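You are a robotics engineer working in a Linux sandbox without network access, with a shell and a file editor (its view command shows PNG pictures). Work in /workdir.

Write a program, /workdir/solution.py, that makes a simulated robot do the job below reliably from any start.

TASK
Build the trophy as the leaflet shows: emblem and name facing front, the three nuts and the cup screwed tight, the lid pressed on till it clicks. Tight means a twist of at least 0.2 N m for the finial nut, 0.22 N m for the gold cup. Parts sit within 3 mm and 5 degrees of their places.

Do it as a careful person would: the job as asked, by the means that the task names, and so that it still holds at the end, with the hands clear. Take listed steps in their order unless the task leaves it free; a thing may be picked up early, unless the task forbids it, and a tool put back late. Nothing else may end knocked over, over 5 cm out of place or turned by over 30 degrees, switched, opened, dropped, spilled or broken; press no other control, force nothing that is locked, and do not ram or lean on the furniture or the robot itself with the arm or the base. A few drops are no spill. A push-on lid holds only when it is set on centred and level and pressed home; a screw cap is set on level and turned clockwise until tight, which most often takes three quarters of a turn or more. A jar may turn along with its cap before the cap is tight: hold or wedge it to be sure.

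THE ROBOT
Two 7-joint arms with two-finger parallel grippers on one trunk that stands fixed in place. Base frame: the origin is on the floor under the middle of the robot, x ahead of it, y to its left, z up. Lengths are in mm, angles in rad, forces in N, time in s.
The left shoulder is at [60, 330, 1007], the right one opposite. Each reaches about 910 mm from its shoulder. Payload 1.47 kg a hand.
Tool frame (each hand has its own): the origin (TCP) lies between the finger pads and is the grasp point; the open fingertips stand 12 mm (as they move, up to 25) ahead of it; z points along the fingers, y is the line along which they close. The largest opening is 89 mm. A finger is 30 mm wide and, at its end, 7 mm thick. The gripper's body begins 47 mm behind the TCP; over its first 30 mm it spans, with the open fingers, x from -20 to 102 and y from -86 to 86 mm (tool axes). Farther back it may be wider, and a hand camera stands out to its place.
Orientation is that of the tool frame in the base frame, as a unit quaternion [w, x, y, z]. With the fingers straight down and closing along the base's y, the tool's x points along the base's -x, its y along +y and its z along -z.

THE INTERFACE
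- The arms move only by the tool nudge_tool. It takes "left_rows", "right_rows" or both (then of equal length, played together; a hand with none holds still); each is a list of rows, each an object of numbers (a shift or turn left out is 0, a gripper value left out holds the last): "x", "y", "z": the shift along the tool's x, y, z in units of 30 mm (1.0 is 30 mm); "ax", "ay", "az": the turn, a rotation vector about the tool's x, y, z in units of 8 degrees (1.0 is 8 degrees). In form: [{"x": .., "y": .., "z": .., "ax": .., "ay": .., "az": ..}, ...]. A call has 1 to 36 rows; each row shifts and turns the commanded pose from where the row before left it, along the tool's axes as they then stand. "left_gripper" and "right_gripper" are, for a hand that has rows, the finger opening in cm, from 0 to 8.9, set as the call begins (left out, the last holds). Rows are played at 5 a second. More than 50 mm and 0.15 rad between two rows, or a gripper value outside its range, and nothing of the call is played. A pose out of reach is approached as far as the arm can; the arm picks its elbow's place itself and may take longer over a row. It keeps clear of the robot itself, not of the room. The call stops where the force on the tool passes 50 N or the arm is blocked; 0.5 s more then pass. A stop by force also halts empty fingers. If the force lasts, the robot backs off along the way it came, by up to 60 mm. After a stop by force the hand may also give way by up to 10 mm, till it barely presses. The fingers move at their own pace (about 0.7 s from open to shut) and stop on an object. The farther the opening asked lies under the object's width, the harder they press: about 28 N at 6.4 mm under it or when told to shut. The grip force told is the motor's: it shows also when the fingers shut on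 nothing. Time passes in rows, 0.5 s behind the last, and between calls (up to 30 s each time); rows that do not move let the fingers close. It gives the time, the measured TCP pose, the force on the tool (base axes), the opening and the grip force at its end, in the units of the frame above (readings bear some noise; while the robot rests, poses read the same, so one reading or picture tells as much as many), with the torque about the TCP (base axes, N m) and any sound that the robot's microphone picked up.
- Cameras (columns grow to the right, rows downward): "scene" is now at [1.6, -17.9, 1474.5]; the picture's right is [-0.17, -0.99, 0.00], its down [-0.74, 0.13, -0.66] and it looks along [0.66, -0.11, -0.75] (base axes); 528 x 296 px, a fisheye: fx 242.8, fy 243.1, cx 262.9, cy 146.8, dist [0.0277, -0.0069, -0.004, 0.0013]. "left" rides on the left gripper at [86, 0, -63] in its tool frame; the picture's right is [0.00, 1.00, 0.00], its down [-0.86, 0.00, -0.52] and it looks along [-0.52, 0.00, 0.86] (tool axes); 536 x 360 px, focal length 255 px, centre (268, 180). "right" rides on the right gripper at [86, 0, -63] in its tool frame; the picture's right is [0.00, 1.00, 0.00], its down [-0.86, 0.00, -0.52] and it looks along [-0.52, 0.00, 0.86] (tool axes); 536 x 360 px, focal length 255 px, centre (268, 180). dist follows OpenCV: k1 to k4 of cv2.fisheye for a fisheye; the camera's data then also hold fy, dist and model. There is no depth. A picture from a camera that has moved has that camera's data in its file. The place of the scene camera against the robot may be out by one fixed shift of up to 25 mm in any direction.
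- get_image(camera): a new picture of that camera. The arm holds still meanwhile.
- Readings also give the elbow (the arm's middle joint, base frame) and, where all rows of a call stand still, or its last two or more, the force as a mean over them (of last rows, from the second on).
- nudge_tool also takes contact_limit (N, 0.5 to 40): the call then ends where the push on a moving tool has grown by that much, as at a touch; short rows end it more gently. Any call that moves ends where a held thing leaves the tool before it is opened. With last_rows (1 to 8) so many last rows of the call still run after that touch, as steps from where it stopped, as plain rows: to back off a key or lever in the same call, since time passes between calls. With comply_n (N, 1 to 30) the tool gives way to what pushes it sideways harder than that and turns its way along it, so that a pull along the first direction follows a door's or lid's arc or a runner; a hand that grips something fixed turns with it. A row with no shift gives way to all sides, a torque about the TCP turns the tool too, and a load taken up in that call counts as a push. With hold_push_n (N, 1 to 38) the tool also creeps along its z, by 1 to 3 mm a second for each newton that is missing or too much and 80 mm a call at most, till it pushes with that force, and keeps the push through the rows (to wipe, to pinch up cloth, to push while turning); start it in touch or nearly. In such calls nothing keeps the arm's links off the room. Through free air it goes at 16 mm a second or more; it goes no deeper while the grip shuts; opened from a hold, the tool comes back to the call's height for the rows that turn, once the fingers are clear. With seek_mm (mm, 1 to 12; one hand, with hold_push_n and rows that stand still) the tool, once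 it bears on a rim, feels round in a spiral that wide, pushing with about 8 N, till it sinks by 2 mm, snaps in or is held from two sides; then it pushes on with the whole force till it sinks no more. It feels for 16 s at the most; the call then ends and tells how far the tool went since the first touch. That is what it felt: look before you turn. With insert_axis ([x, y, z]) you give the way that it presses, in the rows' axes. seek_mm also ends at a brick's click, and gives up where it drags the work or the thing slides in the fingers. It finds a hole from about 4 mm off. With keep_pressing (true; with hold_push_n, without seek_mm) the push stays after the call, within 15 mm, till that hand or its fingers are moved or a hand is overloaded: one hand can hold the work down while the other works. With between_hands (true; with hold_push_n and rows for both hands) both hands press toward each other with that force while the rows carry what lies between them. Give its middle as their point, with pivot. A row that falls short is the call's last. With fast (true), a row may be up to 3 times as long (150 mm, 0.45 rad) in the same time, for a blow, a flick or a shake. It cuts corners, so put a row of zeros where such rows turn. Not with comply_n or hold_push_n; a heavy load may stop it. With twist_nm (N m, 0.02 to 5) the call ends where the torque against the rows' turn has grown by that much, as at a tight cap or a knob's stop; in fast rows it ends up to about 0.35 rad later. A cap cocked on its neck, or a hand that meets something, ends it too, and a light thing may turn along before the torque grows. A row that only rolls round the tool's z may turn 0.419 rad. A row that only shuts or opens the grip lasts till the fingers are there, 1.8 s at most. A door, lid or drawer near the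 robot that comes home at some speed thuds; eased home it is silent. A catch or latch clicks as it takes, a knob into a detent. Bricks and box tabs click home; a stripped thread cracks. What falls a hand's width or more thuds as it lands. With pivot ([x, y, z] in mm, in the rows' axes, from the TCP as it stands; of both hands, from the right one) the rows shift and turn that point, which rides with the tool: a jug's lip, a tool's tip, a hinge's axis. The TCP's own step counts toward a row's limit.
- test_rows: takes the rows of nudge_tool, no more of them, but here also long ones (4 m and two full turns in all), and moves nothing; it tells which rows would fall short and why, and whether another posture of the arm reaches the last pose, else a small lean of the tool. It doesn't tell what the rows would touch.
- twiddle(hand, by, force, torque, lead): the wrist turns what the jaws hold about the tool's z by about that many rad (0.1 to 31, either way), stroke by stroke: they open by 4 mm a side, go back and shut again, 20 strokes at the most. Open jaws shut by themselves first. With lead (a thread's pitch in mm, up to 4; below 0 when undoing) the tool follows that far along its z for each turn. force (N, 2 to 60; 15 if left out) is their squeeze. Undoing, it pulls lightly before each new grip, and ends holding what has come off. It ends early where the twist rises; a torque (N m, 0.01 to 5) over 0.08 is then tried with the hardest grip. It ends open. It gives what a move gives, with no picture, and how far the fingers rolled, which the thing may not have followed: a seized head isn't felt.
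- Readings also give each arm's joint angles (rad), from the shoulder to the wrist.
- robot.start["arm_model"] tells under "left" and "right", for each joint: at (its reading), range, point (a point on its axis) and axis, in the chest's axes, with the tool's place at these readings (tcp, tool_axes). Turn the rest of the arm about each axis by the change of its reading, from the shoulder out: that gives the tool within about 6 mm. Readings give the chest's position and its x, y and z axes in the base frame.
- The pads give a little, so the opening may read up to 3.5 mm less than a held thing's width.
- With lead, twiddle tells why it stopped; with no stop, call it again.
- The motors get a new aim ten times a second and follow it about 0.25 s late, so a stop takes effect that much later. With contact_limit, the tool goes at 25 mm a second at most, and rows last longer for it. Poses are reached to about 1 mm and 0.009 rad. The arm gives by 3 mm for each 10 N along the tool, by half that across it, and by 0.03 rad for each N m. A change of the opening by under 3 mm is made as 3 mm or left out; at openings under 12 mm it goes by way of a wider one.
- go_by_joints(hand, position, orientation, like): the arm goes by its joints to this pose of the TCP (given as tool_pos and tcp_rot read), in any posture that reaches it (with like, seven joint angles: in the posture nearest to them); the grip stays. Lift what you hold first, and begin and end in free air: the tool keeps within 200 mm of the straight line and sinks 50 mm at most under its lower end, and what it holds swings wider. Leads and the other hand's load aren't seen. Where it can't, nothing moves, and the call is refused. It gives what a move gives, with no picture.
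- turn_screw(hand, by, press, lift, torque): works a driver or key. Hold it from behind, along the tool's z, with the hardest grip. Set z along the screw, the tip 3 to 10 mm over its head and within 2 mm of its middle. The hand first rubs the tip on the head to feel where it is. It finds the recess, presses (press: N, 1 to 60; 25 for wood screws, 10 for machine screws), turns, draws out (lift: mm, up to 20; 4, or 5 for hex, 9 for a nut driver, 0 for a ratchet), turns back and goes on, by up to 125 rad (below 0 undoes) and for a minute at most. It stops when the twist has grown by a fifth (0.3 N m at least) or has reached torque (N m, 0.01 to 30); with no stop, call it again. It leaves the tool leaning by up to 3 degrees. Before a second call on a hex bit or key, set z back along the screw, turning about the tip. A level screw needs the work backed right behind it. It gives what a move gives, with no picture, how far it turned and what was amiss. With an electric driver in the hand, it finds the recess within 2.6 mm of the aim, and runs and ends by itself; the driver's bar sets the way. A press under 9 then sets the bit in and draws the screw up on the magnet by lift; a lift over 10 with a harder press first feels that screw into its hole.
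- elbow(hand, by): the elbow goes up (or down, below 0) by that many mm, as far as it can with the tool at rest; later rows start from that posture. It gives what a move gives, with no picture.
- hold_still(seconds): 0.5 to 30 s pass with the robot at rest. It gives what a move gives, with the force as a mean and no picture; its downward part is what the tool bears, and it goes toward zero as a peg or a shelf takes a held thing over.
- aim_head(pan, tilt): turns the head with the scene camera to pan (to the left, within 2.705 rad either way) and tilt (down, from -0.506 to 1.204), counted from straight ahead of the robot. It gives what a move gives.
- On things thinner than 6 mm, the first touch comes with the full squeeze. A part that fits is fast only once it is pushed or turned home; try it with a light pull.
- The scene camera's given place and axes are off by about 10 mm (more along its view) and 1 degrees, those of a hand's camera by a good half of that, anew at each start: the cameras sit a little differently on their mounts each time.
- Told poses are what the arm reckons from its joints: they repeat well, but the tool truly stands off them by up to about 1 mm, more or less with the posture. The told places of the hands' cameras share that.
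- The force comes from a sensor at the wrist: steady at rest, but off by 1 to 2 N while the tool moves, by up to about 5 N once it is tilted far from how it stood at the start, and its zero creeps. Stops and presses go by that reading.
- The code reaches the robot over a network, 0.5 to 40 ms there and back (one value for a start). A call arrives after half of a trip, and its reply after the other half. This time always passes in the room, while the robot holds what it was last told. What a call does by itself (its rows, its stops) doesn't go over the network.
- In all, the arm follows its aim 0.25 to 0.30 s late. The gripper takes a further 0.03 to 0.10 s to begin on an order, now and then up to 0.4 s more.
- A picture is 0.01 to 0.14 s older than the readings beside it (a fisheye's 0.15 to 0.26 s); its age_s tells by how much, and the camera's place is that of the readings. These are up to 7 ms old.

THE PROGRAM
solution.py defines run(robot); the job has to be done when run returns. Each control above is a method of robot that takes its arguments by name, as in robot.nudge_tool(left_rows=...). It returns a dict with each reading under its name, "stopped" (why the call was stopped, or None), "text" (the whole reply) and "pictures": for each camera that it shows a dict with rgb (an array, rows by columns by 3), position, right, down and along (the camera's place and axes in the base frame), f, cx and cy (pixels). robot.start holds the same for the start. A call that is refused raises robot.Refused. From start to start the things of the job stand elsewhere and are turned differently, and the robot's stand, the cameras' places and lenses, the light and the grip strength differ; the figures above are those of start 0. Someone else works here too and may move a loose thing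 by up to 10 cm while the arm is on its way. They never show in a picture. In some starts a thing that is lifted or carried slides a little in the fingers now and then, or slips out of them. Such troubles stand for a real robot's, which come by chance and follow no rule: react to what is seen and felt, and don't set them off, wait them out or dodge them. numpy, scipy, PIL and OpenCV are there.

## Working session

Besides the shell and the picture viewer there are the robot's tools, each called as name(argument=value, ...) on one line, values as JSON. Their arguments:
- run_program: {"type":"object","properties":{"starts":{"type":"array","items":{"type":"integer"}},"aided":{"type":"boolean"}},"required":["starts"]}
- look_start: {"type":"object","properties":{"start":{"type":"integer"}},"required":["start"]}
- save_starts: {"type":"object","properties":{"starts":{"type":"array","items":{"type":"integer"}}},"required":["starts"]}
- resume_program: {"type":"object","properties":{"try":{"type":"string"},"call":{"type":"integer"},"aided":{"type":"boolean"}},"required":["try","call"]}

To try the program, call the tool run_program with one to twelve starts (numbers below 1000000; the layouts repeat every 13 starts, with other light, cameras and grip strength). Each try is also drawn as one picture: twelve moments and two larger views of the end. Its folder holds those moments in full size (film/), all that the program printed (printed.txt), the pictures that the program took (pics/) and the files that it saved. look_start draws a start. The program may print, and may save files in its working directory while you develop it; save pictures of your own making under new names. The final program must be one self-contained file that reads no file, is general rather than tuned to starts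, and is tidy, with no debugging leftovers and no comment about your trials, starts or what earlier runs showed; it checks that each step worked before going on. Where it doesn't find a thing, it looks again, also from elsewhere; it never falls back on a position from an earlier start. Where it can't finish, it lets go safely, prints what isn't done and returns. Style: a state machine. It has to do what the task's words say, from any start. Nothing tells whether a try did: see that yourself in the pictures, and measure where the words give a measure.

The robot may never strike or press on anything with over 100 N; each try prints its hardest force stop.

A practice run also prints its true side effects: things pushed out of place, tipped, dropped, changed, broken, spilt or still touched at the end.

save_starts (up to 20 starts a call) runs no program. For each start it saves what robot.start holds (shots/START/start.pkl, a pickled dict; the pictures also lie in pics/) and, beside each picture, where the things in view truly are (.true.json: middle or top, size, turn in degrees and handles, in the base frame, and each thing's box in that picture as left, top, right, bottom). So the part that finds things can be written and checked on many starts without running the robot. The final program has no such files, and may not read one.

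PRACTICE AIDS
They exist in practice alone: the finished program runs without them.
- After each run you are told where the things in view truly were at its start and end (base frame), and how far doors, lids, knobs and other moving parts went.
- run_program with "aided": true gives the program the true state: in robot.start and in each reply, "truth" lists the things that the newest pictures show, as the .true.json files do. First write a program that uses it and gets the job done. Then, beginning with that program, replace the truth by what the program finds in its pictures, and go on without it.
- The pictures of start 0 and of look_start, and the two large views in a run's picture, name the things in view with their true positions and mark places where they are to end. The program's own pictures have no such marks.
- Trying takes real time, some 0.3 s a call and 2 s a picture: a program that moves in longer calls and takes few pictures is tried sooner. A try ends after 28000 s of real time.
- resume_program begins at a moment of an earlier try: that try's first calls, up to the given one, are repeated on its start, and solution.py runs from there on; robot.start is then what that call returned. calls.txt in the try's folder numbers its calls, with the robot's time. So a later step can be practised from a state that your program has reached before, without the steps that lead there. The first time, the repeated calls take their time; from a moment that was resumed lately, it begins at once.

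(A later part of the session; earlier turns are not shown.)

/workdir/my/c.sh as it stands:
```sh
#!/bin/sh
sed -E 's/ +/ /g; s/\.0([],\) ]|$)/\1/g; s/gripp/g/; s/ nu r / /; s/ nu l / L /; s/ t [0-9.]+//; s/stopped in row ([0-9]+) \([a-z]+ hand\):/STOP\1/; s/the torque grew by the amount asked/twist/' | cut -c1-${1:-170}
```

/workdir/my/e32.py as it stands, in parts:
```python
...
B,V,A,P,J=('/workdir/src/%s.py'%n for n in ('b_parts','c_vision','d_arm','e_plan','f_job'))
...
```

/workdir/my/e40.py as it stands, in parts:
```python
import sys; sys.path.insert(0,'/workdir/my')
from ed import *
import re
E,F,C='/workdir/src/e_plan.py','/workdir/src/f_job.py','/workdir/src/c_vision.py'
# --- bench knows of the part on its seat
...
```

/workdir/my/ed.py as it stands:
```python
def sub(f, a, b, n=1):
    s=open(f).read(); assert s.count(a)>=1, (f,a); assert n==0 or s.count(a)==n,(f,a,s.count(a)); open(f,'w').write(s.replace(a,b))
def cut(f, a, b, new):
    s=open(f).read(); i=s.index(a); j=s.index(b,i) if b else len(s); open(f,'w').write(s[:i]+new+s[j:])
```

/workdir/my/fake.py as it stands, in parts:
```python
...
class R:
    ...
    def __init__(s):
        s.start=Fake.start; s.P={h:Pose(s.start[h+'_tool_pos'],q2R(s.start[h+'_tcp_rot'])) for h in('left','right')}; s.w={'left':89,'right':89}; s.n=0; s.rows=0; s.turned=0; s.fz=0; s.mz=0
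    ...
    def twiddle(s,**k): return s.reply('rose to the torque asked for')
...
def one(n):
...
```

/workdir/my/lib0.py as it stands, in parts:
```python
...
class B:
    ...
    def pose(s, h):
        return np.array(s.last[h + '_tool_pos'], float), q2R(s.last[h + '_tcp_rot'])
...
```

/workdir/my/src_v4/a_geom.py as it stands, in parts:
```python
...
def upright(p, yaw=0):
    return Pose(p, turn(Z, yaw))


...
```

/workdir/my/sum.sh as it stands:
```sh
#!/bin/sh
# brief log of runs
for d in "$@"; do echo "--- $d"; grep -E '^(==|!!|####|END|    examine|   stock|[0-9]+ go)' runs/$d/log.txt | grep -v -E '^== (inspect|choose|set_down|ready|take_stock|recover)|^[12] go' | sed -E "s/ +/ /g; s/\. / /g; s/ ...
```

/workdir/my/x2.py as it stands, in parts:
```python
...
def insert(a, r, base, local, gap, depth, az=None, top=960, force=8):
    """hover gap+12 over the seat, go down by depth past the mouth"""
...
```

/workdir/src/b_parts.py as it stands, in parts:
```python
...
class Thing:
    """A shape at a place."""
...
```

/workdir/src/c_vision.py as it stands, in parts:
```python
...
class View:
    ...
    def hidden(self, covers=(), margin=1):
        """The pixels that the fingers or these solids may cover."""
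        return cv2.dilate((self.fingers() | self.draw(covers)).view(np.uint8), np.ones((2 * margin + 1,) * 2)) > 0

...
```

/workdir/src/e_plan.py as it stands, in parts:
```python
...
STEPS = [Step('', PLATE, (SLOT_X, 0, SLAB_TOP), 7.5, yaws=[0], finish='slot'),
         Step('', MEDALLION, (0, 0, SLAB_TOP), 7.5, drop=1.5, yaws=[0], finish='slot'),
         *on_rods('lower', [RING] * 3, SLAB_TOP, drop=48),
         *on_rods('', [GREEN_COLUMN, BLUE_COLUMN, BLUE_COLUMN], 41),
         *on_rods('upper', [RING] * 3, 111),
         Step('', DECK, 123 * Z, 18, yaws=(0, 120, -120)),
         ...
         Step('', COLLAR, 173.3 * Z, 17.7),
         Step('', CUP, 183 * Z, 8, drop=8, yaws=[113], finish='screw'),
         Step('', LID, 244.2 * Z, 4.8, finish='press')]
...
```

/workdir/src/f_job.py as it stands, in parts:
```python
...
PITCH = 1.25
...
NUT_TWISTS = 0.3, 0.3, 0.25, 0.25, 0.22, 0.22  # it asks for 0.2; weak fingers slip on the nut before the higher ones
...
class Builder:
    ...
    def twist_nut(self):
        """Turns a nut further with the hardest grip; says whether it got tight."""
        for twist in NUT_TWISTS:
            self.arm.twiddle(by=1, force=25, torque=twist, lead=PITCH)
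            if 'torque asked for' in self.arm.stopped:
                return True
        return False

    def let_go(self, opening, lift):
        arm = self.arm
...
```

```bash
cd /workdir && cat > my/e41.py <<'EOF'
import sys; sys.path.insert(0,'/workdir/my')
from ed import *
E,F,C='/workdir/src/e_plan.py','/workdir/src/f_job.py','/workdir/src/c_vision.py'
sub(F,"""            if 'torque asked for' in self.arm.stopped:
                return True
""","""            if 'torque asked for' in self.arm.stopped:
                if twist == NUT_TWISTS[-1]:  # and as much more as the fingers carry
                    self.arm.twiddle(by=0.5, force=25, torque=NUT_TWISTS[0], lead=PITCH)
                return True
""")
sub(E,"yaws=[113]","yaws=[118]")
EOF
python3 my/e41.py; cat > my/x10.py <<'EOF'

_run = run
def run(robot):
    if int(robot.start['right_tool_pos'][0] * 10) % 3 == 0: STEPS[17].yaws = [34]
    print('cup yaw', STEPS[17].yaws)
    _run(robot)
EOF
my/build.sh my/dev.py my/x10.py; cat my/fake.py | head -60; ls my/*.py | wc -l
```

```text
"""kinematic stand-in: runs the real state machine without physics or pictures"""
import lib; from lib import *; from t8 import stock
class R:
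    class Refused(Exception): pass
    def __init__(s):
        s.start=Fake.start; s.P={h:Pose(s.start[h+'_tool_pos'],q2R(s.start[h+'_tcp_rot'])) for h in('left','right')}; s.w={'left':89,'right':89}; s.n=0; s.rows=0; s.turned=0; s.fz=0; s.mz=0
    def reply(s,stopped=None,text=''):
        s.n+=1; d={'stopped':stopped,'text':text}
        for h,P in s.P.items():
            x,y,z,w=Rotation.from_matrix(P.R).as_quat(); d.update({h+'_tool_pos':P.p,h+'_tcp_rot':[w,x,y,z],h+'_width':s.w[h],h+'_force':[0,0,s.fz],h+'_moment':[0,0,s.mz],h+'_joint angles':[0,0,0,1,0,1,0]})
        return d
    def go_by_joints(s,hand,position,orientation,like): s.P[hand]=Pose(position,q2R(orientation)); return s.reply()
    def twiddle(s,**k): return s.reply('rose to the torque asked for')
    def nudge_tool(s,**k):
        h='left' if 'left_rows' in k else 'right'; b=s.b; st=s.state; assert 1<=len(k[h+'_rows'])<=36; s.fz=0; text=''
        if h+'_gripper' in k:
            g=k[h+'_gripper']*10; assert 0<=g<=89
            s.w[h]=max(g,14) if st=='drag' else max(g,b.plan.grip.width) if b.plan and st in('fetch','wind','tighten') and g<s.w[h] else g
        for r in k[h+'_rows']:
            d=np.array([r['x'],r['y'],r['z']])*30; a=np.radians(8)*np.array([r['ax'],r['ay'],r['az']]); s.rows+=1
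            assert np.linalg.norm(d)<=50 and (np.linalg.norm(a)<=0.15 or (np.linalg.norm(a[:2])<1e-3 and abs(a[2])<=0.419)),(st,d,a)
            new=s.P[h]@Pose(d,Rotation.from_rotvec(a).as_matrix()); arm=b.arm
            if arm.slack(new)<-4 and arm.slack(new)!=-1 or abs(azimuth_of(new)-arm.radial(new.p))>155: s.warn.add((st,b.step.name if len(b.bench.fitted)<19 else '',round(arm.slack(new)/5)*5))
            if 'contact_limit' in k and arm.load:
                floor=b.plan.place.p[2]+(b.plan.step.entry if st=='start_thread' else 1.7 if st=='press' else 0); under=floor-(new@arm.load.pose).p[2]
                if under>0: s.P[h]=new.shifted(under*Z); s.turned=0; return s.reply("on the row's line")
            s.P[h]=new
            if 'twist_nm' in k:
                s.turned+=np.degrees(a[2])
                if s.turned>1500: return s.reply('twist')
        if st=='start_thread' and d[2]<-5: s.fz=-5
        s.mz=s.mz+0.05 if st=='tighten' and a[2]>0.01 else 0
        return s.reply(text='snap' if st=='press' else '')
def one(n):
    r=R(); r.warn=set(); b=r.b=Builder(r); out=[]; t0=time.process_time()
    lib.shows=lambda *a,**k:True; lib.strays=lambda *a:False; lib.fit=lambda v,t,*a,**k:[(1,100)]*len(t); Arm.look=lambda s:None; lib.print=lambda *a:None
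    def cal(v,t): b.arm.mount.known=True; return t
    lib.calibrate=cal; lib.survey=lambda *a:stock(n); lib.coverage=lambda *a:1
    state=b.ready
    try:
        while state:
            r.state=state.__name__
            if r.state=='fetch' and not b.plan.step: out.append('*%s t%d'%(b.plan.thing.shape.name,b.plan.tilt))
            state=state()
    except Exception as e:
        import traceback; out.append('FAIL at %s [%d] %r'%(r.state,len(b.bench.fitted),e)+('' if isinstance(e,Trouble) else traceback.format_exc()[-500:]))
    return '%d calls %d rows %d cpu %.0f %s %s'%(n,r.n,r.rows,time.process_time()-t0,'; '.join(out),sorted(r.warn) or '')
if __name__=='__main__':
    from multiprocessing import Pool
    for x in Pool(2).imap(one,[int(a) for a in sys.argv[1:]] or [0,1,2,3,4,5,6,8,9,11]): print(x,flush=True)
60
```

```bash
cd /workdir/my && cat lib.py | head -20; cat t8.py | head -20; sed -i 's/b\.step\.name/b.bench.step.name/; s/b\.plan\.tilt)/tilt_of(b.plan.tool.R))/' fake.py; timeout 500 python3 fake.py 0 3 2>&1 | tail -20
```

```text
import sys,glob,pickle,json,time
for f in ('a_geom','b_parts','c_vision','d_arm','e_plan','f_job'): exec(compile(open(f'/workdir/src/{f}.py').read(),f,'exec'))
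cv2.setNumThreads(1)
NAMES={'gold ring':RING,'blue column':BLUE_COLUMN,'green column':GREEN_COLUMN,'emblem medallion':MEDALLION,'name plate':FULL_HOLDER,'trophy deck':DECK,'cup stem':STEM,'finial nut':NUT,'gold cup':CUP}
def truth(s):
    tr={}
    for f in glob.glob(f'/workdir/shots/{s%13}/pics/*.true.json'):
        for o in json.load(open(f))['things']: tr[(o['name'],tuple(o['centre']))]=o
    return list(tr.values())
def q2R(q): return Rotation.from_quat([q[1],q[2],q[3],q[0]]).as_matrix()
def load(f,mount,h):
    p,t,r=pickle.load(open(f,'rb')); v=View(p,mount,Pose(r[h+'_tool_pos'],q2R(r[h+'_tcp_rot'])),r[h+'_width']); v.rgb=p['rgb']; return v
class Fake:
    start=pickle.load(open('/workdir/shots/0/start.pkl','rb'))
from lib import *
import os
def stock(s):
    f=f'/workdir/my/stock{s}.pkl'
    if not os.path.exists(f):
        VV=[]
        for h in ('left','right'):
            m=Mount(); V=[load(f'/workdir/runs/010_start{s}/{h[0]}{i:02d}.pkl',m,h) for i in range(6)]; calibrate(V,740); VV+=V
        pickle.dump([(t.shape.name,t.pose.p,t.pose.R) for t in survey(VV,LAID_OUT,740)],open(f,'wb'))
    return [Thing({k.name:k for k in LAID_OUT}[k],Pose(p,R)) for k,p,R in pickle.load(open(f,'rb'))]
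0 calls 8 rows 61 cpu 0 FAIL at take_stock [0] AttributeError("'NoneType' object has no attribute 'mount'")Traceback (most recent call last):
  File "/workdir/my/fake.py", line 44, in one
    state=state()
  File "f_job", line 211, in take_stock
AttributeError: 'NoneType' object has no attribute 'mount'
 
3 calls 8 rows 61 cpu 0 FAIL at take_stock [0] AttributeError("'NoneType' object has no attribute 'mount'")Traceback (most recent call last):
  File "/workdir/my/fake.py", line 44, in one
    state=state()
  File "f_job", line 211, in take_stock
AttributeError: 'NoneType' object has no attribute 'mount'
 
```

```bash
cd /workdir/my && python3 - <<'EOF'
from ed import *
f='fake.py'
sub(f,"Arm.look=lambda s:None;","Arm.look=lambda s:V(s.mount);")
sub(f,"def one(n):","class V:\n    def __init__(s,m): s.mount=m\n    def hidden(s,*a): return None\ndef one(n):")
sub(f,"lib.coverage=lambda *a:1","lib.coverage=lambda *a:1; lib.clues=lambda *a:[]; lib.examine=lambda v,spot,*a:Thing(b.bench.passing[0].shape,upright(b.bench.passing[0].pose.p,b.bench.passing[0].pose.yaw))")
sub(f,"if 'twist_nm' in k:","if 'twist_nm' in k:")
EOF
timeout 550 python3 fake.py 0 3 2>&1 | tail -20
```

```text
0 calls 437 rows 3198 cpu 19 *nut t0; *nut t0; *ring t0; *medallion t31; *cup t31 
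3 calls 437 rows 3177 cpu 20 *nut t0; *ring t0; *nut t0; *medallion t31; *cup t31 
```

run_program(starts=[39,40,41,42,43,44,45,46,47,48,49,51], aided=true)

```text
start 39: the program ran to its end; ended at 1402 s after 698 calls; force stops 0; side effects: none; picture: runs/030_start39/film.png
truly, at the start (base frame, mm): gold ring middle [610.0, 43.0, 746.0], turned -80.0 degrees; gold ring middle [735.0, 105.0, 746.0], turned -94.0 degrees; blue column middle [805.0, 133.0, 775.0], turned -73.0 degrees; gold ring middle [643.0, 120.0, 746.0], turned -88.0 degrees; gold ring middle [604.0, 177.0, 746.0], turned -105.0 degrees; blue column middle [742.0, 160.0, 775.0], turned -92.0 degrees; gold ring middle [590.0, 259.0, 746.0], turned -96.0 degrees; gold ring middle [687.0, 255.0, 746.0], turned -69.0 degrees; green column middle [768.0, 261.0, 775.0], turned -88.0 degrees; emblem medallion middle [800.0, 346.0, 768.0], turned -120.0 degrees; name plate middle [665.0, 365.0, 763.0], turned -94.0 degrees; trophy deck middle [747.0, -228.0, 774.0], turned -83.0 degrees; cup stem middle [612.0, -295.0, 753.0], turned -101.0 degrees; green collar middle [675.0, -383.0, 745.0], turned -90.0 degrees; finial nut middle [596.0, -123.0, 753.0], turned -65.0 degrees; finial nut middle [594.0, -182.0, 753.0], turned -85.0 degrees
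truly, at the end (base frame, mm): gold ring middle [606.0, -4.0, 775.0], turned -78.0 degrees; gold ring middle [692.0, -55.0, 857.0], turned -109.0 degrees; blue column middle [606.0, -4.0, 816.0], turned -88.0 degrees; gold ring middle [692.0, -55.0, 775.0], turned -101.0 degrees; gold ring middle [605.0, -105.0, 775.0], turned -113.0 degrees; blue column middle [606.0, -105.0, 816.0], turned -120.0 degrees; gold ring middle [606.0, -4.0, 857.0], turned -111.0 degrees; gold ring middle [606.0, -105.0, 857.0], turned -84.0 degrees; green column middle [692.0, -55.0, 816.0], turned -116.0 degrees; emblem medallion middle [634.0, -55.0, 797.0], turned -90.0 degrees; name plate middle [561.0, -55.0, 786.0], turned -91.0 degrees; trophy deck middle [635.0, -54.0, 897.0], turned -90.0 degrees; cup stem middle [635.0, -54.0, 900.0], turned -72.0 degrees; finial nut middle [606.0, -4.0, 886.0], turned 69.0 degrees; finial nut middle [605.0, -105.0, 886.0], turned 146.0 degrees; finial nut middle [692.0, -55.0, 886.0], turned 84.0 degrees
cup yaw [118]
Setback: the nut left the fingers
Setback: the nut is not where it was
Fitted: name plate
Fitted: medallion
Fitted: lower rear ring
Setback: the fingers missed the ring
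Fitted: lower right ring
Fitted: lower left ring
Fitted: rear green column
Fitted: right blue column
Fitted: left blue column
Fitted: upper rear ring
Fitted: upper right ring
Fitted: upper left ring
Fitted: deck
Fitted: rear nut
Fitted: right nut
Fitted: left nut
Fitted: stem
Fitted: collar
Fitted: cup
Fitted: lid
The trophy is built.

start 40: the program ran to its end; ended at 625 s after 440 calls; force stops 0; side effects: none; picture: runs/030_start40/film.png
truly, at the start (base frame, mm): gold ring middle [595.0, 76.0, 746.0], turned -82.0 degrees; gold ring middle [696.0, 102.0, 746.0], turned -84.0 degrees; blue column middle [620.0, 10.0, 775.0], turned -75.0 degrees; gold ring middle [589.0, 183.0, 746.0], turned -119.0 degrees; gold ring middle [746.0, 229.0, 746.0], turned -105.0 degrees; blue column middle [754.0, 152.0, 775.0], turned -66.0 degrees; gold ring middle [659.0, 322.0, 746.0], turned -79.0 degrees; gold ring middle [686.0, 212.0, 746.0], turned -99.0 degrees; green column middle [773.0, 288.0, 775.0], turned -99.0 degrees; emblem medallion middle [746.0, 370.0, 768.0], turned -83.0 degrees; name plate middle [631.0, 416.0, 763.0], turned -71.0 degrees; trophy deck middle [743.0, -234.0, 774.0], turned -100.0 degrees; cup stem middle [607.0, -342.0, 753.0], turned -104.0 degrees; green collar middle [587.0, -443.0, 745.0], turned -92.0 degrees; finial nut middle [613.0, -156.0, 753.0], turned -103.0 degrees; finial nut middle [605.0, -222.0, 753.0], turned -85.0 degrees
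truly, at the end (base frame, mm): gold ring middle [621.0, 255.0, 746.0], turned -52.0 degrees; gold ring middle [696.0, 102.0, 746.0], turned -84.0 degrees; blue column middle [605.0, 105.0, 775.0], turned -64.0 degrees; gold ring middle [589.0, 183.0, 746.0], turned -119.0 degrees; gold ring middle [746.0, 229.0, 746.0], turned -105.0 degrees; blue column middle [754.0, 152.0, 775.0], turned -66.0 degrees; gold ring middle [659.0, 322.0, 746.0], turned -79.0 degrees; gold ring middle [686.0, 212.0, 746.0], turned -99.0 degrees; green column middle [773.0, 288.0, 775.0], turned -99.0 degrees; emblem medallion middle [746.0, 370.0, 768.0], turned -83.0 degrees; name plate middle [631.0, 416.0, 763.0], turned -71.0 degrees; trophy deck middle [743.0, -234.0, 774.0], turned -100.0 degrees; cup stem middle [607.0, -342.0, 753.0], turned -104.0 degrees; green collar middle [587.0, -443.0, 745.0], turned -92.0 degrees; finial nut middle [666.0, -480.0, 753.0], turned -137.0 degrees; finial nut middle [605.0, -222.0, 753.0], turned -85.0 degrees
cup yaw [118]
Not done: name plate, medallion, lower rear ring, lower right ring, lower left ring, rear green column, right blue column, left blue column, upper rear ring, upper right ring, upper left ring, deck, rear nut, right nut, left nut, stem, collar, cup, lid

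start 41: the program ran to its end; ended at 1204 s after 569 calls; force stops 0; side effects: none; picture: runs/030_start41/film.png
truly, at the start (base frame, mm): gold ring middle [607.0, 58.0, 746.0], turned -99.0 degrees; gold ring middle [632.0, 125.0, 746.0], turned -81.0 degrees; blue column middle [750.0, 144.0, 775.0], turned -92.0 degrees; gold ring middle [695.0, 102.0, 746.0], turned -113.0 degrees; gold ring middle [638.0, 198.0, 746.0], turned -92.0 degrees; blue column middle [756.0, 192.0, 775.0], turned -90.0 degrees; gold ring middle [582.0, 211.0, 746.0], turned -93.0 degrees; gold ring middle [617.0, 285.0, 746.0], turned -78.0 degrees; green column middle [758.0, 262.0, 775.0], turned -78.0 degrees; emblem medallion middle [721.0, 357.0, 768.0], turned -88.0 degrees; name plate middle [655.0, 387.0, 763.0], turned -99.0 degrees; trophy deck middle [763.0, -230.0, 774.0], turned -101.0 degrees; cup stem middle [624.0, -361.0, 753.0], turned -79.0 degrees; green collar middle [648.0, -439.0, 745.0], turned -123.0 degrees; finial nut middle [627.0, -166.0, 753.0], turned -117.0 degrees; finial nut middle [592.0, -228.0, 753.0], turned -124.0 degrees
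truly, at the end (base frame, mm): blue column middle [608.0, -4.0, 816.0], turned -64.0 degrees; blue column middle [606.0, -104.0, 816.0], turned 167.0 degrees; gold ring middle [608.0, -5.0, 775.0], turned -103.0 degrees; name plate middle [564.0, -54.0, 786.0], turned -91.0 degrees; trophy deck middle [637.0, -54.0, 897.0], turned -91.0 degrees; cup stem middle [636.0, -54.0, 900.0], turned -49.0 degrees; finial nut middle [608.0, -4.0, 886.0], turned 17.0 degrees; finial nut middle [607.0, -105.0, 886.0], turned 80.0 degrees; gold cup middle [637.0, -54.0, 956.0], turned -100.0 degrees; cup lid middle [637.0, -54.0, 1002.0], turned -38.0 degrees; plate holder middle [657.0, 386.0, 747.0], turned -100.0 degrees; leaflet middle [940.0, 347.0, 873.0], turned -78.0 degrees
cup yaw [34]
Fitted: name plate
Fitted: medallion
Fitted: lower rear ring
Fitted: lower right ring
Fitted: lower left ring
Fitted: rear green column
Fitted: right blue column
Fitted: left blue column
Fitted: upper rear ring
Fitted: upper right ring
Fitted: upper left ring
Fitted: deck
Fitted: rear nut
Fitted: right nut
Fitted: left nut
Fitted: stem
Setback: something has been put in the way
Fitted: collar
Fitted: cup
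Fitted: lid
The trophy is built.

start 42: the program ran to its end; ended at 1246 s after 610 calls; force stops 0; side effects: none; picture: runs/030_start42/film.png
truly, at the start (base frame, mm): gold ring middle [607.0, 40.0, 746.0], turned -103.0 degrees; gold ring middle [659.0, 108.0, 746.0], turned -112.0 degrees; blue column middle [743.0, 123.0, 775.0], turned -110.0 degrees; gold ring middle [599.0, 121.0, 746.0], turned -98.0 degrees; gold ring middle [608.0, 197.0, 746.0], turned -74.0 degrees; blue column middle [805.0, 119.0, 775.0], turned -118.0 degrees; gold ring middle [614.0, 253.0, 746.0], turned -86.0 degrees; gold ring middle [669.0, 307.0, 746.0], turned -92.0 degrees; green column middle [765.0, 215.0, 775.0], turned -56.0 degrees; emblem medallion middle [782.0, 301.0, 768.0], turned -111.0 degrees; name plate middle [631.0, 409.0, 763.0], turned -68.0 degrees; trophy deck middle [746.0, -222.0, 774.0], turned -88.0 degrees; cup stem middle [624.0, -313.0, 753.0], turned -99.0 degrees; green collar middle [743.0, -349.0, 745.0], turned -113.0 degrees; finial nut middle [603.0, -39.0, 753.0], turned -120.0 degrees; finial nut middle [597.0, -145.0, 753.0], turned -74.0 degrees
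truly, at the end (base frame, mm): blue column middle [607.0, -103.0, 816.0], turned -142.0 degrees; blue column middle [609.0, -3.0, 816.0], turned -135.0 degrees; name plate middle [563.0, -53.0, 786.0], turned -91.0 degrees; trophy deck middle [637.0, -53.0, 897.0], turned -91.0 degrees; cup stem middle [636.0, -53.0, 900.0], turned -70.0 degrees; finial nut middle [608.0, -3.0, 886.0], turned -4.0 degrees; finial nut middle [607.0, -103.0, 886.0], turned 42.0 degrees; gold cup middle [637.0, -53.0, 956.0], turned 63.0 degrees; cup lid middle [637.0, -53.0, 1002.0], turned -44.0 degrees; plate holder middle [632.0, 409.0, 747.0], turned -68.0 degrees
cup yaw [34]
Fitted: name plate
Fitted: medallion
Fitted: lower rear ring
Fitted: lower right ring
Fitted: lower left ring
Fitted: rear green column
Fitted: right blue column
Fitted: left blue column
Fitted: upper rear ring
Fitted: upper right ring
Fitted: upper left ring
Fitted: deck
Fitted: rear nut
Fitted: right nut
Fitted: left nut
Fitted: stem
Fitted: collar
Setback: the cup is not where it was set down
Fitted: cup
Fitted: lid
The trophy is built.

start 43: the program ran to its end; ended at 1081 s after 511 calls; force stops 0; side effects: none; picture: runs/030_start43/film.png
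truly, at the start (base frame, mm): gold ring middle [629.0, 107.0, 746.0], turned -119.0 degrees; gold ring middle [686.0, 92.0, 746.0], turned -92.0 degrees; blue column middle [622.0, 36.0, 775.0], turned -80.0 degrees; gold ring middle [588.0, 180.0, 746.0], turned -81.0 degrees; gold ring middle [710.0, 180.0, 746.0], turned -83.0 degrees; blue column middle [742.0, 107.0, 775.0], turned -104.0 degrees; gold ring middle [582.0, 265.0, 746.0], turned -91.0 degrees; gold ring middle [744.0, 294.0, 746.0], turned -121.0 degrees; green column middle [761.0, 201.0, 775.0], turned -77.0 degrees; name plate middle [652.0, 353.0, 763.0], turned -89.0 degrees; trophy deck middle [741.0, -231.0, 774.0], turned -98.0 degrees; cup stem middle [610.0, -336.0, 753.0], turned -75.0 degrees; green collar middle [630.0, -454.0, 745.0], turned -88.0 degrees; finial nut middle [589.0, -143.0, 753.0], turned -79.0 degrees; finial nut middle [608.0, -204.0, 753.0], turned -107.0 degrees; finial nut middle [609.0, -286.0, 753.0], turned -109.0 degrees
truly, at the end (base frame, mm): gold ring middle [693.0, -55.0, 775.0], turned -145.0 degrees; gold ring middle [606.0, -4.0, 775.0], turned 9.0 degrees; blue column middle [606.0, -4.0, 816.0], turned -85.0 degrees; gold ring middle [605.0, -105.0, 775.0], turned -105.0 degrees; gold ring middle [692.0, -55.0, 857.0], turned -102.0 degrees; blue column middle [606.0, -105.0, 816.0], turned -135.0 degrees; gold ring middle [605.0, -104.0, 857.0], turned -137.0 degrees; gold ring middle [606.0, -3.0, 857.0], turned -150.0 degrees; green column middle [693.0, -55.0, 816.0], turned -78.0 degrees; emblem medallion middle [635.0, -54.0, 797.0], turned -91.0 degrees; name plate middle [561.0, -54.0, 786.0], turned -91.0 degrees; trophy deck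 middle [635.0, -54.0, 897.0], turned -91.0 degrees; cup stem middle [635.0, -54.0, 900.0], turned -45.0 degrees; finial nut middle [606.0, -4.0, 886.0], turned 59.0 degrees; finial nut middle [693.0, -55.0, 886.0], turned 121.0 degrees; finial nut middle [605.0, -104.0, 886.0], turned -35.0 degrees
cup yaw [118]
Fitted: name plate
Fitted: medallion
Fitted: lower rear ring
Fitted: lower right ring
Fitted: lower left ring
Fitted: rear green column
Fitted: right blue column
Fitted: left blue column
Fitted: upper rear ring
Fitted: upper right ring
Fitted: upper left ring
Fitted: deck
Fitted: rear nut
Fitted: right nut
Fitted: left nut
Fitted: stem
Fitted: collar
Fitted: cup
Fitted: lid
The trophy is built.

start 44: the program ran to its end; ended at 1428 s after 626 calls; force stops 0; side effects: none; picture: runs/030_start44/film.png
truly, at the start (base frame, mm): gold ring middle [603.0, 39.0, 746.0], turned -82.0 degrees; gold ring middle [629.0, 107.0, 746.0], turned -109.0 degrees; blue column middle [734.0, 136.0, 775.0], turned -103.0 degrees; gold ring middle [604.0, 183.0, 746.0], turned -89.0 degrees; gold ring middle [672.0, 173.0, 746.0], turned -83.0 degrees; blue column middle [745.0, 195.0, 775.0], turned -102.0 degrees; gold ring middle [616.0, 294.0, 746.0], turned -82.0 degrees; gold ring middle [614.0, 239.0, 746.0], turned -91.0 degrees; green column middle [739.0, 284.0, 775.0], turned -100.0 degrees; emblem medallion middle [698.0, 376.0, 768.0], turned -84.0 degrees; name plate middle [609.0, 385.0, 763.0], turned -110.0 degrees; trophy deck middle [782.0, -225.0, 774.0], turned -83.0 degrees; cup stem middle [628.0, -327.0, 753.0], turned -106.0 degrees; green collar middle [607.0, -445.0, 745.0], turned -96.0 degrees; finial nut middle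 [598.0, -131.0, 753.0], turned -113.0 degrees; finial nut middle [652.0, -179.0, 753.0], turned -93.0 degrees
truly, at the end (base frame, mm): gold ring middle [604.0, -5.0, 857.0], turned -74.0 degrees; gold ring middle [692.0, -53.0, 775.0], turned -126.0 degrees; blue column middle [607.0, -106.0, 816.0], turned -85.0 degrees; gold ring middle [604.0, -5.0, 775.0], turned -41.0 degrees; gold ring middle [606.0, -105.0, 775.0], turned -121.0 degrees; blue column middle [605.0, -5.0, 816.0], turned -86.0 degrees; gold ring middle [607.0, -106.0, 857.0], turned -81.0 degrees; gold ring middle [692.0, -54.0, 857.0], turned -61.0 degrees; green column middle [692.0, -54.0, 816.0], turned -129.0 degrees; emblem medallion middle [634.0, -55.0, 797.0], turned -89.0 degrees; name plate middle [562.0, -57.0, 786.0], turned -89.0 degrees; trophy deck middle [635.0, -54.0, 897.0], turned -89.0 degrees; cup stem middle [634.0, -54.0, 900.0], turned -82.0 degrees; finial nut middle [692.0, -54.0, 886.0], turned 22.0 degrees; finial nut middle [604.0, -5.0, 886.0], turned 36.0 degrees; finial nut middle [606.0, -106.0, 886.0], turned 46.0 degrees
cup yaw [34]
Setback: the fingers missed the ring
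Fitted: name plate
Fitted: medallion
Fitted: lower rear ring
Fitted: lower right ring
Fitted: lower left ring
Fitted: rear green column
Fitted: right blue column
Fitted: left blue column
Fitted: upper rear ring
Fitted: upper right ring
Fitted: upper left ring
Fitted: deck
Fitted: rear nut
Fitted: right nut
Fitted: left nut
Fitted: stem
Fitted: collar
Fitted: cup
Fitted: lid
The trophy is built.

start 45: the program ran to its end; ended at 1111 s after 528 calls; force stops 0; side effects: none; picture: runs/030_start45/film.png
truly, at the start (base frame, mm): gold ring middle [603.0, 119.0, 746.0], turned -94.0 degrees; gold ring middle [581.0, 41.0, 746.0], turned -86.0 degrees; blue column middle [752.0, 128.0, 775.0], turned -76.0 degrees; gold ring middle [618.0, 195.0, 746.0], turned -92.0 degrees; gold ring middle [682.0, 200.0, 746.0], turned -111.0 degrees; blue column middle [742.0, 202.0, 775.0], turned -79.0 degrees; gold ring middle [594.0, 271.0, 746.0], turned -87.0 degrees; gold ring middle [725.0, 310.0, 746.0], turned -69.0 degrees; green column middle [753.0, 251.0, 775.0], turned -87.0 degrees; emblem medallion middle [736.0, 372.0, 768.0], turned -99.0 degrees; name plate middle [650.0, 392.0, 763.0], turned -70.0 degrees; trophy deck middle [871.0, -214.0, 774.0], turned -87.0 degrees; cup stem middle [728.0, -258.0, 753.0], turned -85.0 degrees; green collar middle [605.0, -339.0, 745.0], turned -85.0 degrees; finial nut middle [719.0, -174.0, 753.0], turned -55.0 degrees; finial nut middle [588.0, -155.0, 753.0], turned -65.0 degrees
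truly, at the end (base frame, mm): gold ring middle [692.0, -53.0, 775.0], turned -97.0 degrees; gold ring middle [606.0, -104.0, 775.0], turned -119.0 degrees; blue column middle [606.0, -104.0, 816.0], turned -83.0 degrees; gold ring middle [604.0, -4.0, 775.0], turned -96.0 degrees; gold ring middle [692.0, -53.0, 857.0], turned -128.0 degrees; blue column middle [605.0, -4.0, 816.0], turned -48.0 degrees; gold ring middle [606.0, -104.0, 857.0], turned -128.0 degrees; gold ring middle [605.0, -4.0, 857.0], turned -66.0 degrees; green column middle [692.0, -52.0, 816.0], turned -176.0 degrees; emblem medallion middle [634.0, -53.0, 797.0], turned -89.0 degrees; name plate middle [561.0, -54.0, 786.0], turned -89.0 degrees; trophy deck middle [634.0, -53.0, 897.0], turned -89.0 degrees; cup stem middle [634.0, -53.0, 900.0], turned -54.0 degrees; green collar middle [634.0, -53.0, 918.0], turned -53.0 degrees; finial nut middle [604.0, -4.0, 886.0], turned 141.0 degrees; finial nut middle [692.0, -53.0, 886.0], turned 67.0 degrees
cup yaw [34]
Fitted: name plate
Fitted: medallion
Fitted: lower rear ring
Fitted: lower right ring
Fitted: lower left ring
Fitted: rear green column
Fitted: right blue column
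Fitted: left blue column
Fitted: upper rear ring
Fitted: upper right ring
Fitted: upper left ring
Fitted: deck
Fitted: rear nut
Fitted: right nut
Fitted: left nut
Fitted: stem
Fitted: collar
Fitted: cup
Fitted: lid
The trophy is built.

start 46: the program ran to its end; ended at 1158 s after 589 calls; force stops 0; side effects: none; picture: runs/030_start46/film.png
truly, at the start (base frame, mm): gold ring middle [616.0, 108.0, 746.0], turned -76.0 degrees; gold ring middle [729.0, 113.0, 746.0], turned -81.0 degrees; blue column middle [781.0, 101.0, 775.0], turned -107.0 degrees; gold ring middle [615.0, 192.0, 746.0], turned -88.0 degrees; gold ring middle [684.0, 172.0, 746.0], turned -100.0 degrees; blue column middle [756.0, 182.0, 775.0], turned -78.0 degrees; gold ring middle [669.0, 325.0, 746.0], turned -91.0 degrees; gold ring middle [589.0, 262.0, 746.0], turned -100.0 degrees; green column middle [750.0, 249.0, 775.0], turned -122.0 degrees; emblem medallion middle [694.0, 384.0, 768.0], turned -72.0 degrees; name plate middle [603.0, 384.0, 763.0], turned -90.0 degrees; trophy deck middle [747.0, -217.0, 774.0], turned -83.0 degrees; cup stem middle [618.0, -358.0, 753.0], turned -65.0 degrees; green collar middle [688.0, -347.0, 745.0], turned -105.0 degrees; finial nut middle [615.0, -74.0, 753.0], turned -100.0 degrees; finial nut middle [591.0, -186.0, 753.0], turned -96.0 degrees
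truly, at the end (base frame, mm): gold ring middle [694.0, -55.0, 775.0], turned -89.0 degrees; gold ring middle [694.0, -55.0, 857.0], turned -98.0 degrees; blue column middle [608.0, -3.0, 816.0], turned 106.0 degrees; gold ring middle [608.0, -3.0, 775.0], turned -100.0 degrees; gold ring middle [605.0, -103.0, 775.0], turned -116.0 degrees; blue column middle [606.0, -104.0, 816.0], turned -93.0 degrees; gold ring middle [608.0, -3.0, 857.0], turned -122.0 degrees; gold ring middle [606.0, -103.0, 857.0], turned -146.0 degrees; emblem medallion middle [635.0, -54.0, 797.0], turned -91.0 degrees; name plate middle [562.0, -52.0, 786.0], turned -91.0 degrees; trophy deck middle [636.0, -54.0, 897.0], turned -91.0 degrees; cup stem middle [637.0, -53.0, 900.0], turned -37.0 degrees; finial nut middle [607.0, -3.0, 886.0], turned -118.0 degrees; finial nut middle [694.0, -55.0, 886.0], turned 47.0 degrees; finial nut middle [606.0, -103.0, 886.0], turned 76.0 degrees; gold cup middle [636.0, -54.0, 956.0], turned 23.0 degrees
cup yaw [118]
Fitted: name plate
Fitted: medallion
Fitted: lower rear ring
Fitted: lower right ring
Fitted: lower left ring
Fitted: rear green column
Fitted: right blue column
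Setback: the blue column left the fingers
Fitted: left blue column
Fitted: upper rear ring
Fitted: upper right ring
Fitted: upper left ring
Fitted: deck
Fitted: rear nut
Fitted: right nut
Fitted: left nut
Fitted: stem
Fitted: collar
Fitted: cup
Fitted: lid
The trophy is built.

start 47: the program ran to its end; ended at 1258 s after 598 calls; force stops 0; side effects: none; picture: runs/030_start47/film.png
truly, at the start (base frame, mm): gold ring middle [601.0, 46.0, 746.0], turned -122.0 degrees; gold ring middle [634.0, 126.0, 746.0], turned -115.0 degrees; blue column middle [735.0, 102.0, 775.0], turned -57.0 degrees; gold ring middle [606.0, 191.0, 746.0], turned -97.0 degrees; gold ring middle [702.0, 193.0, 746.0], turned -101.0 degrees; blue column middle [751.0, 204.0, 775.0], turned -90.0 degrees; gold ring middle [609.0, 273.0, 746.0], turned -78.0 degrees; gold ring middle [692.0, 254.0, 746.0], turned -61.0 degrees; green column middle [745.0, 269.0, 775.0], turned -96.0 degrees; emblem medallion middle [690.0, 351.0, 768.0], turned -94.0 degrees; name plate middle [631.0, 372.0, 763.0], turned -94.0 degrees; trophy deck middle [754.0, -236.0, 774.0], turned -90.0 degrees; cup stem middle [589.0, -347.0, 753.0], turned -90.0 degrees; green collar middle [661.0, -461.0, 745.0], turned -82.0 degrees; finial nut middle [597.0, -34.0, 753.0], turned -94.0 degrees; finial nut middle [600.0, -203.0, 753.0], turned -75.0 degrees
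truly, at the end (base frame, mm): gold ring middle [604.0, -4.0, 857.0], turned -116.0 degrees; gold ring middle [692.0, -54.0, 775.0], turned -158.0 degrees; blue column middle [605.0, -104.0, 816.0], turned -58.0 degrees; gold ring middle [604.0, -104.0, 775.0], turned -107.0 degrees; gold ring middle [691.0, -55.0, 857.0], turned -87.0 degrees; blue column middle [605.0, -4.0, 816.0], turned -91.0 degrees; gold ring middle [604.0, -4.0, 775.0], turned -98.0 degrees; gold ring middle [604.0, -104.0, 857.0], turned -107.0 degrees; green column middle [691.0, -55.0, 816.0], turned -126.0 degrees; emblem medallion middle [633.0, -55.0, 797.0], turned -91.0 degrees; name plate middle [560.0, -54.0, 786.0], turned -90.0 degrees; trophy deck middle [634.0, -54.0, 897.0], turned -91.0 degrees; cup stem middle [634.0, -54.0, 900.0], turned -61.0 degrees; finial nut middle [605.0, -4.0, 886.0], turned 41.0 degrees; finial nut middle [604.0, -104.0, 886.0], turned 142.0 degrees; finial nut middle [691.0, -55.0, 886.0], turned 60.0 degrees
cup yaw [118]
Fitted: name plate
Fitted: medallion
Setback: the fingers missed the ring
Fitted: lower rear ring
Fitted: lower right ring
Fitted: lower left ring
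Fitted: rear green column
Fitted: right blue column
Fitted: left blue column
Fitted: upper rear ring
Fitted: upper right ring
Fitted: upper left ring
Fitted: deck
Fitted: rear nut
Fitted: right nut
Fitted: left nut
Fitted: stem
Fitted: collar
Fitted: cup
Fitted: lid
The trophy is built.

start 48: the program ran to its end; ended at 1622 s after 806 calls; force stops 0; side effects: none; picture: runs/030_start48/film.png
truly, at the start (base frame, mm): gold ring middle [596.0, 19.0, 746.0], turned -80.0 degrees; gold ring middle [605.0, 101.0, 746.0], turned -59.0 degrees; blue column middle [746.0, 110.0, 775.0], turned -111.0 degrees; gold ring middle [601.0, 164.0, 746.0], turned -108.0 degrees; gold ring middle [703.0, 171.0, 746.0], turned -93.0 degrees; blue column middle [758.0, 174.0, 775.0], turned -113.0 degrees; gold ring middle [606.0, 300.0, 746.0], turned -95.0 degrees; gold ring middle [658.0, 235.0, 746.0], turned -66.0 degrees; green column middle [762.0, 300.0, 775.0], turned -83.0 degrees; emblem medallion middle [678.0, 323.0, 768.0], turned -93.0 degrees; name plate middle [607.0, 396.0, 763.0], turned -104.0 degrees; trophy deck middle [787.0, -233.0, 774.0], turned -99.0 degrees; cup stem middle [579.0, -224.0, 753.0], turned -84.0 degrees; green collar middle [652.0, -276.0, 745.0], turned -99.0 degrees; finial nut middle [609.0, -42.0, 753.0], turned -117.0 degrees; finial nut middle [645.0, -163.0, 753.0], turned -75.0 degrees
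truly, at the end (base frame, mm): blue column middle [605.0, -105.0, 816.0], turned -94.0 degrees; blue column middle [604.0, -4.0, 816.0], turned -98.0 degrees; gold ring middle [603.0, -4.0, 775.0], turned -109.0 degrees; name plate middle [560.0, -55.0, 786.0], turned -89.0 degrees; trophy deck middle [633.0, -54.0, 897.0], turned -90.0 degrees; cup stem middle [633.0, -54.0, 900.0], turned -75.0 degrees; finial nut middle [605.0, -105.0, 886.0], turned -140.0 degrees; finial nut middle [603.0, -4.0, 886.0], turned -175.0 degrees; gold cup middle [633.0, -54.0, 956.0], turned -88.0 degrees; cup lid middle [633.0, -54.0, 1002.0], turned 26.0 degrees; plate holder middle [607.0, 396.0, 747.0], turned -104.0 degrees
cup yaw [34]
Setback: the nut left the fingers
Fitted: name plate
Fitted: medallion
Fitted: lower rear ring
Setback: the ring left the fingers
Fitted: lower right ring
Fitted: lower left ring
Fitted: rear green column
Fitted: right blue column
Fitted: left blue column
Fitted: upper rear ring
Fitted: upper right ring
Fitted: upper left ring
Fitted: deck
Setback: the nut left the fingers
Fitted: rear nut
Fitted: right nut
Fitted: left nut
Fitted: stem
Fitted: collar
Fitted: cup
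Setback: the lid left the fingers
Fitted: lid
The trophy is built.

start 49: the program ran to its end; ended at 1228 s after 623 calls; force stops 0; side effects: none; picture: runs/030_start49/film.png
truly, at the start (base frame, mm): gold ring middle [598.0, 15.0, 746.0], turned -85.0 degrees; gold ring middle [596.0, 84.0, 746.0], turned -112.0 degrees; blue column middle [735.0, 125.0, 775.0], turned -120.0 degrees; gold ring middle [660.0, 117.0, 746.0], turned -106.0 degrees; gold ring middle [612.0, 185.0, 746.0], turned -70.0 degrees; blue column middle [796.0, 161.0, 775.0], turned -78.0 degrees; gold ring middle [586.0, 243.0, 746.0], turned -90.0 degrees; gold ring middle [689.0, 285.0, 746.0], turned -126.0 degrees; green column middle [770.0, 281.0, 775.0], turned -66.0 degrees; emblem medallion middle [778.0, 350.0, 768.0], turned -84.0 degrees; name plate middle [608.0, 392.0, 763.0], turned -72.0 degrees; trophy deck middle [755.0, -236.0, 774.0], turned -91.0 degrees; cup stem middle [583.0, -330.0, 753.0], turned -101.0 degrees; green collar middle [642.0, -292.0, 745.0], turned -99.0 degrees; finial nut middle [585.0, -165.0, 753.0], turned -114.0 degrees; finial nut middle [579.0, -219.0, 753.0], turned -100.0 degrees
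truly, at the end (base frame, mm): gold ring middle [693.0, -55.0, 857.0], turned -155.0 degrees; gold ring middle [693.0, -54.0, 775.0], turned -124.0 degrees; blue column middle [606.0, -104.0, 816.0], turned -151.0 degrees; gold ring middle [606.0, -104.0, 775.0], turned -120.0 degrees; gold ring middle [607.0, -3.0, 775.0], turned -60.0 degrees; blue column middle [607.0, -4.0, 816.0], turned -64.0 degrees; gold ring middle [606.0, -104.0, 857.0], turned -120.0 degrees; gold ring middle [607.0, -4.0, 857.0], turned -157.0 degrees; emblem medallion middle [635.0, -55.0, 797.0], turned -91.0 degrees; name plate middle [562.0, -54.0, 786.0], turned -91.0 degrees; trophy deck middle [636.0, -54.0, 897.0], turned -91.0 degrees; cup stem middle [636.0, -54.0, 900.0], turned -73.0 degrees; green collar middle [636.0, -54.0, 918.0], turned -70.0 degrees; finial nut middle [606.0, -104.0, 886.0], turned 157.0 degrees; finial nut middle [693.0, -55.0, 886.0], turned 37.0 degrees; finial nut middle [607.0, -4.0, 886.0], turned 45.0 degrees
cup yaw [118]
Fitted: name plate
Fitted: medallion
Fitted: lower rear ring
Fitted: lower right ring
Fitted: lower left ring
Fitted: rear green column
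Fitted: right blue column
Fitted: left blue column
Fitted: upper rear ring
Fitted: upper right ring
Fitted: upper left ring
Fitted: deck
Fitted: rear nut
Fitted: right nut
Fitted: left nut
Fitted: stem
Fitted: collar
Fitted: cup
Fitted: lid
The trophy is built.

start 51: the program ran to its end; ended at 1569 s after 860 calls; force stops 0; side effects: cup nut1 on the floor; picture: runs/030_start51/film.png
truly, at the start (base frame, mm): gold ring middle [627.0, 113.0, 746.0], turned -122.0 degrees; gold ring middle [690.0, 105.0, 746.0], turned -75.0 degrees; blue column middle [757.0, 116.0, 775.0], turned -81.0 degrees; gold ring middle [629.0, 175.0, 746.0], turned -85.0 degrees; gold ring middle [691.0, 191.0, 746.0], turned -91.0 degrees; blue column middle [742.0, 194.0, 775.0], turned -79.0 degrees; gold ring middle [621.0, 281.0, 746.0], turned -90.0 degrees; gold ring middle [688.0, 250.0, 746.0], turned -96.0 degrees; green column middle [759.0, 286.0, 775.0], turned -91.0 degrees; emblem medallion middle [754.0, 369.0, 768.0], turned -79.0 degrees; name plate middle [616.0, 377.0, 763.0], turned -69.0 degrees; trophy deck middle [789.0, -233.0, 774.0], turned -86.0 degrees; cup stem middle [614.0, -360.0, 753.0], turned -87.0 degrees; green collar middle [619.0, -445.0, 745.0], turned -101.0 degrees; finial nut middle [642.0, -158.0, 753.0], turned -88.0 degrees; finial nut middle [639.0, -230.0, 753.0], turned -61.0 degrees
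truly, at the end (base frame, mm): blue column middle [607.0, -4.0, 816.0], turned 135.0 degrees; blue column middle [606.0, -104.0, 816.0], turned -80.0 degrees; name plate middle [561.0, -54.0, 786.0], turned -90.0 degrees; trophy deck middle [636.0, -54.0, 897.0], turned -90.0 degrees; cup stem middle [614.0, -360.0, 753.0], turned -87.0 degrees; green collar middle [619.0, -445.0, 745.0], turned -101.0 degrees; finial nut middle [606.0, -105.0, 886.0], turned 44.0 degrees; gold cup middle [812.0, -404.0, 773.0], turned -71.0 degrees; cup lid middle [689.0, -408.0, 758.0], turned -79.0 degrees; plate holder middle [616.0, 377.0, 747.0], turned -69.0 degrees; leaflet middle [919.0, 306.0, 873.0], turned -99.0 degrees
cup yaw [118]
Fitted: name plate
Fitted: medallion
Fitted: lower rear ring
Fitted: lower right ring
Fitted: lower left ring
Fitted: rear green column
Fitted: right blue column
Setback: the blue column left the fingers
Fitted: left blue column
Fitted: upper rear ring
Fitted: upper right ring
Fitted: upper left ring
Fitted: deck
Setback: the nut left the fingers
Setback: the nut left the fingers
Fitted: rear nut
Fitted: right nut
The left nut is not to be found, or cannot be taken where it lies.
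Not done: left nut, stem, collar, cup, lid
```

```bash
cd /workdir && my/sum.sh 030_start40 | head -16; grep -A14 "== drag" runs/030_start40/log.txt | my/c.sh 190 | sed -n 1,48p
```

```text
--- 030_start40
 stock 740 20 fallen [] missing []
== fetch [0] left ring [594.6 75.8 745.9] yaw 0 | w 35.0 az -30 tilt 0 -> [621 255] az 0 tilt 0 lean 0 hold [ 0 0 25.8] 
 examine [622 255 746] ['ring'] -> ring [621.2 255.1 745.8] yaw 0 [([621, 255, 746], -52, 0)]
== fetch [0] right nut [ 612.4 -155.5 753 ] yaw 0 | w 25.7 az 15 tilt 0 -> [ 666 -480] az -20 tilt 0 lean 0 hold [ 0 0 27.9] 
 examine [ 666 -480 753] ['nut'] -> nut [ 665.8 -479.8 753 ] yaw 0 [([666, -480, 753], -137, 0)]
== fetch [0] left blue column [620.2 9.4 774.9] yaw 0 | w 26.0 az -30 tilt 0 -> [606 105] az -20 tilt 0 lean 0 hold [ 0 0 68.9] 
 examine [607 104 775] ['blue column'] -> blue column [605.5 104.9 774.9] yaw 0 [([605, 105, 775], -64, 0)]
== drag [0] 
== drag [0] 
== drag [0] 
== drag [0] 
== drag [0] 
== drag [0] 
== drag [0] 
== drag [0] 
== drag [0] 
87 L rows=19 > [590.6, 520, 1019.8] F [0.1, 0.1, -1] Mz -0.01 w 88.9 
88 rows=18 g=8.9 > [744.9, -25.6, 941.7] F [0.1, 0.2, -0.1] Mz -0.01 w 88.5 
89 picture right
 locate base 0.89/289 at [745.6 -25.2 810.5] yaw -0.3 lean 0 moved [-0.4 -0.1 0. ] 
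90 rows=20 g=3.2 > [671.1, -25, 821.1] F [-0.1, 0.5, 0.2] Mz -0.01 w 32.4 
91 picture right
 shows base 0.77/354 at [746.1 -26.1 810.5] yaw -0.2 lean 0 moved [ 0.6 -0.9 0. ] 
92 rows=1 > [671.7, -25.2, 814] F [0.4, 0.1, 0] Mz 0 w 32.4 
93 rows=5 conta=6 > [670.9, -25.4, 793.4] F [-0.3, 0, 0.5] Mz 0 w 32.4 
94 rows=1 g=0.5 > [671.5, -25.3, 794.4] F [2.8, 0.5, 1.2] Mz -0.07 w 13.3 
95 rows=20 > [564.2, -61.7, 794.9] F [9.8, 1.6, -0.4] Mz 0.05 w 13.3 
96 rows=1 > [561.7, -62.2, 794.9] F [11.9, 1.6, -0.2] Mz -0.04 w 13.3 
97 rows=1 > [560.8, -62.1, 794.7] F [11.8, 0.7, -0.2] Mz 0 w 13.3 
98 rows=1 > [560.9, -62.1, 794.8] F [2.1, -0.2, 1.4] Mz -0.11 w 13.3 
--
== drag [0] 
104 rows=1 g=8.9 > [635.1, -51.4, 941.2] F [-0.3, 0.2, 0.2] Mz -0.02 w 88.9 
105 picture right
 locate base 0.85/290 at [634.5 -52.2 810.5] yaw -0.4 lean 0 moved [-0.3 -0.3 0. ] 
106 rows=20 g=3.2 > [559.9, -52.7, 819.3] F [-0.2, -0.1, -0.4] Mz 0 w 31.6 
107 picture right
 shows base 0.85/351 at [634.8 -52.8 810.5] yaw -0.3 lean 0 moved [ 0.3 -0.6 0. ] 
108 rows=1 > [560.1, -52.5, 814.8] F [-0.2, 0.2, -0.1] Mz -0.01 w 31.6 
109 rows=5 conta=6 > [560.5, -53.5, 794.4] F [0.3, -0.1, -0.1] Mz -0.01 w 31.6 
110 rows=1 g=0.5 > [560.9, -52.4, 794.7] F [1.8, -0.1, 0.2] Mz 0.03 w 13.3 
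111 rows=1 > [560.9, -52.5, 794.7] F [2.6, 5.5, -0.1] Mz -0.34 w 13.3 
112 rows=1 > [560.1, -55.3, 794.7] F [2, 7, -0.3] Mz -0.07 w 13.3 
113 rows=1 > [560.1, -55.3, 794.7] F [-0.5, 7, -0.3] Mz -0.01 w 13.3 
114 rows=1 > [560.1, -55.2, 794.7] F [1.1, 1.1, -0.3] Mz 0.19 w 13.3 
115 rows=1 g=3.2 > [560.1, -55.8, 794.5] F [-0.1, -0.2, -0.6] Mz 0 w 32 
--
== drag [0] 
120 rows=1 g=8.9 > [633.3, -53.2, 940.1] F [-0.1, 0, 0.3] Mz -0.01 w 88.9 
121 picture right
 locate base 0.87/290 at [633.8 -53.1 810.5] yaw 0.6 lean 0 moved [ 0.3 -0.3 0. ] 
122 rows=20 g=3.2 > [560.4, -54.2, 819.4] F [0.1, 0, 0.2] Mz -0.01 w 32 
123 picture right
 shows base 0.77/353 at [633.9 -54.3 810.5] yaw 0.6 lean 0 moved [ 0.1 -1.2 0. ] 
124 rows=1 > [559.5, -55.7, 815.2] F [-0.3, 0.3, 0.1] Mz 0 w 32 
125 rows=5 conta=6 > [559.4, -54.8, 794.2] F [-0.4, -0.1, 0] Mz 0 w 31.6 
126 rows=1 g=0.5 > [559.9, -55.3, 794.2] F [1.6, 0.8, 0] Mz 0 w 13.3 
127 rows=1 > [559.8, -55.2, 794.4] F [-2.1, 1.3, 0.5] Mz 0.23 w 13.3 
128 rows=1 > [559.8, -55.2, 794.4] F [-3.4, 3.5, 0.4] Mz 0.15 w 13.3 
129 rows=1 > [559.8, -55.2, 794.4] F [-5.1, 4.1, 1.1] Mz 0.1 w 13.3 
130 rows=1 > [559.8, -55.2, 794.4] F [-0.4, 0.7, 0.1] Mz 0.28 w 13.3 
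131 rows=1 g=3.2 > [559.8, -55.2, 794.4] F [-0.1, 0, 0] Mz 0 w 32 
--
```

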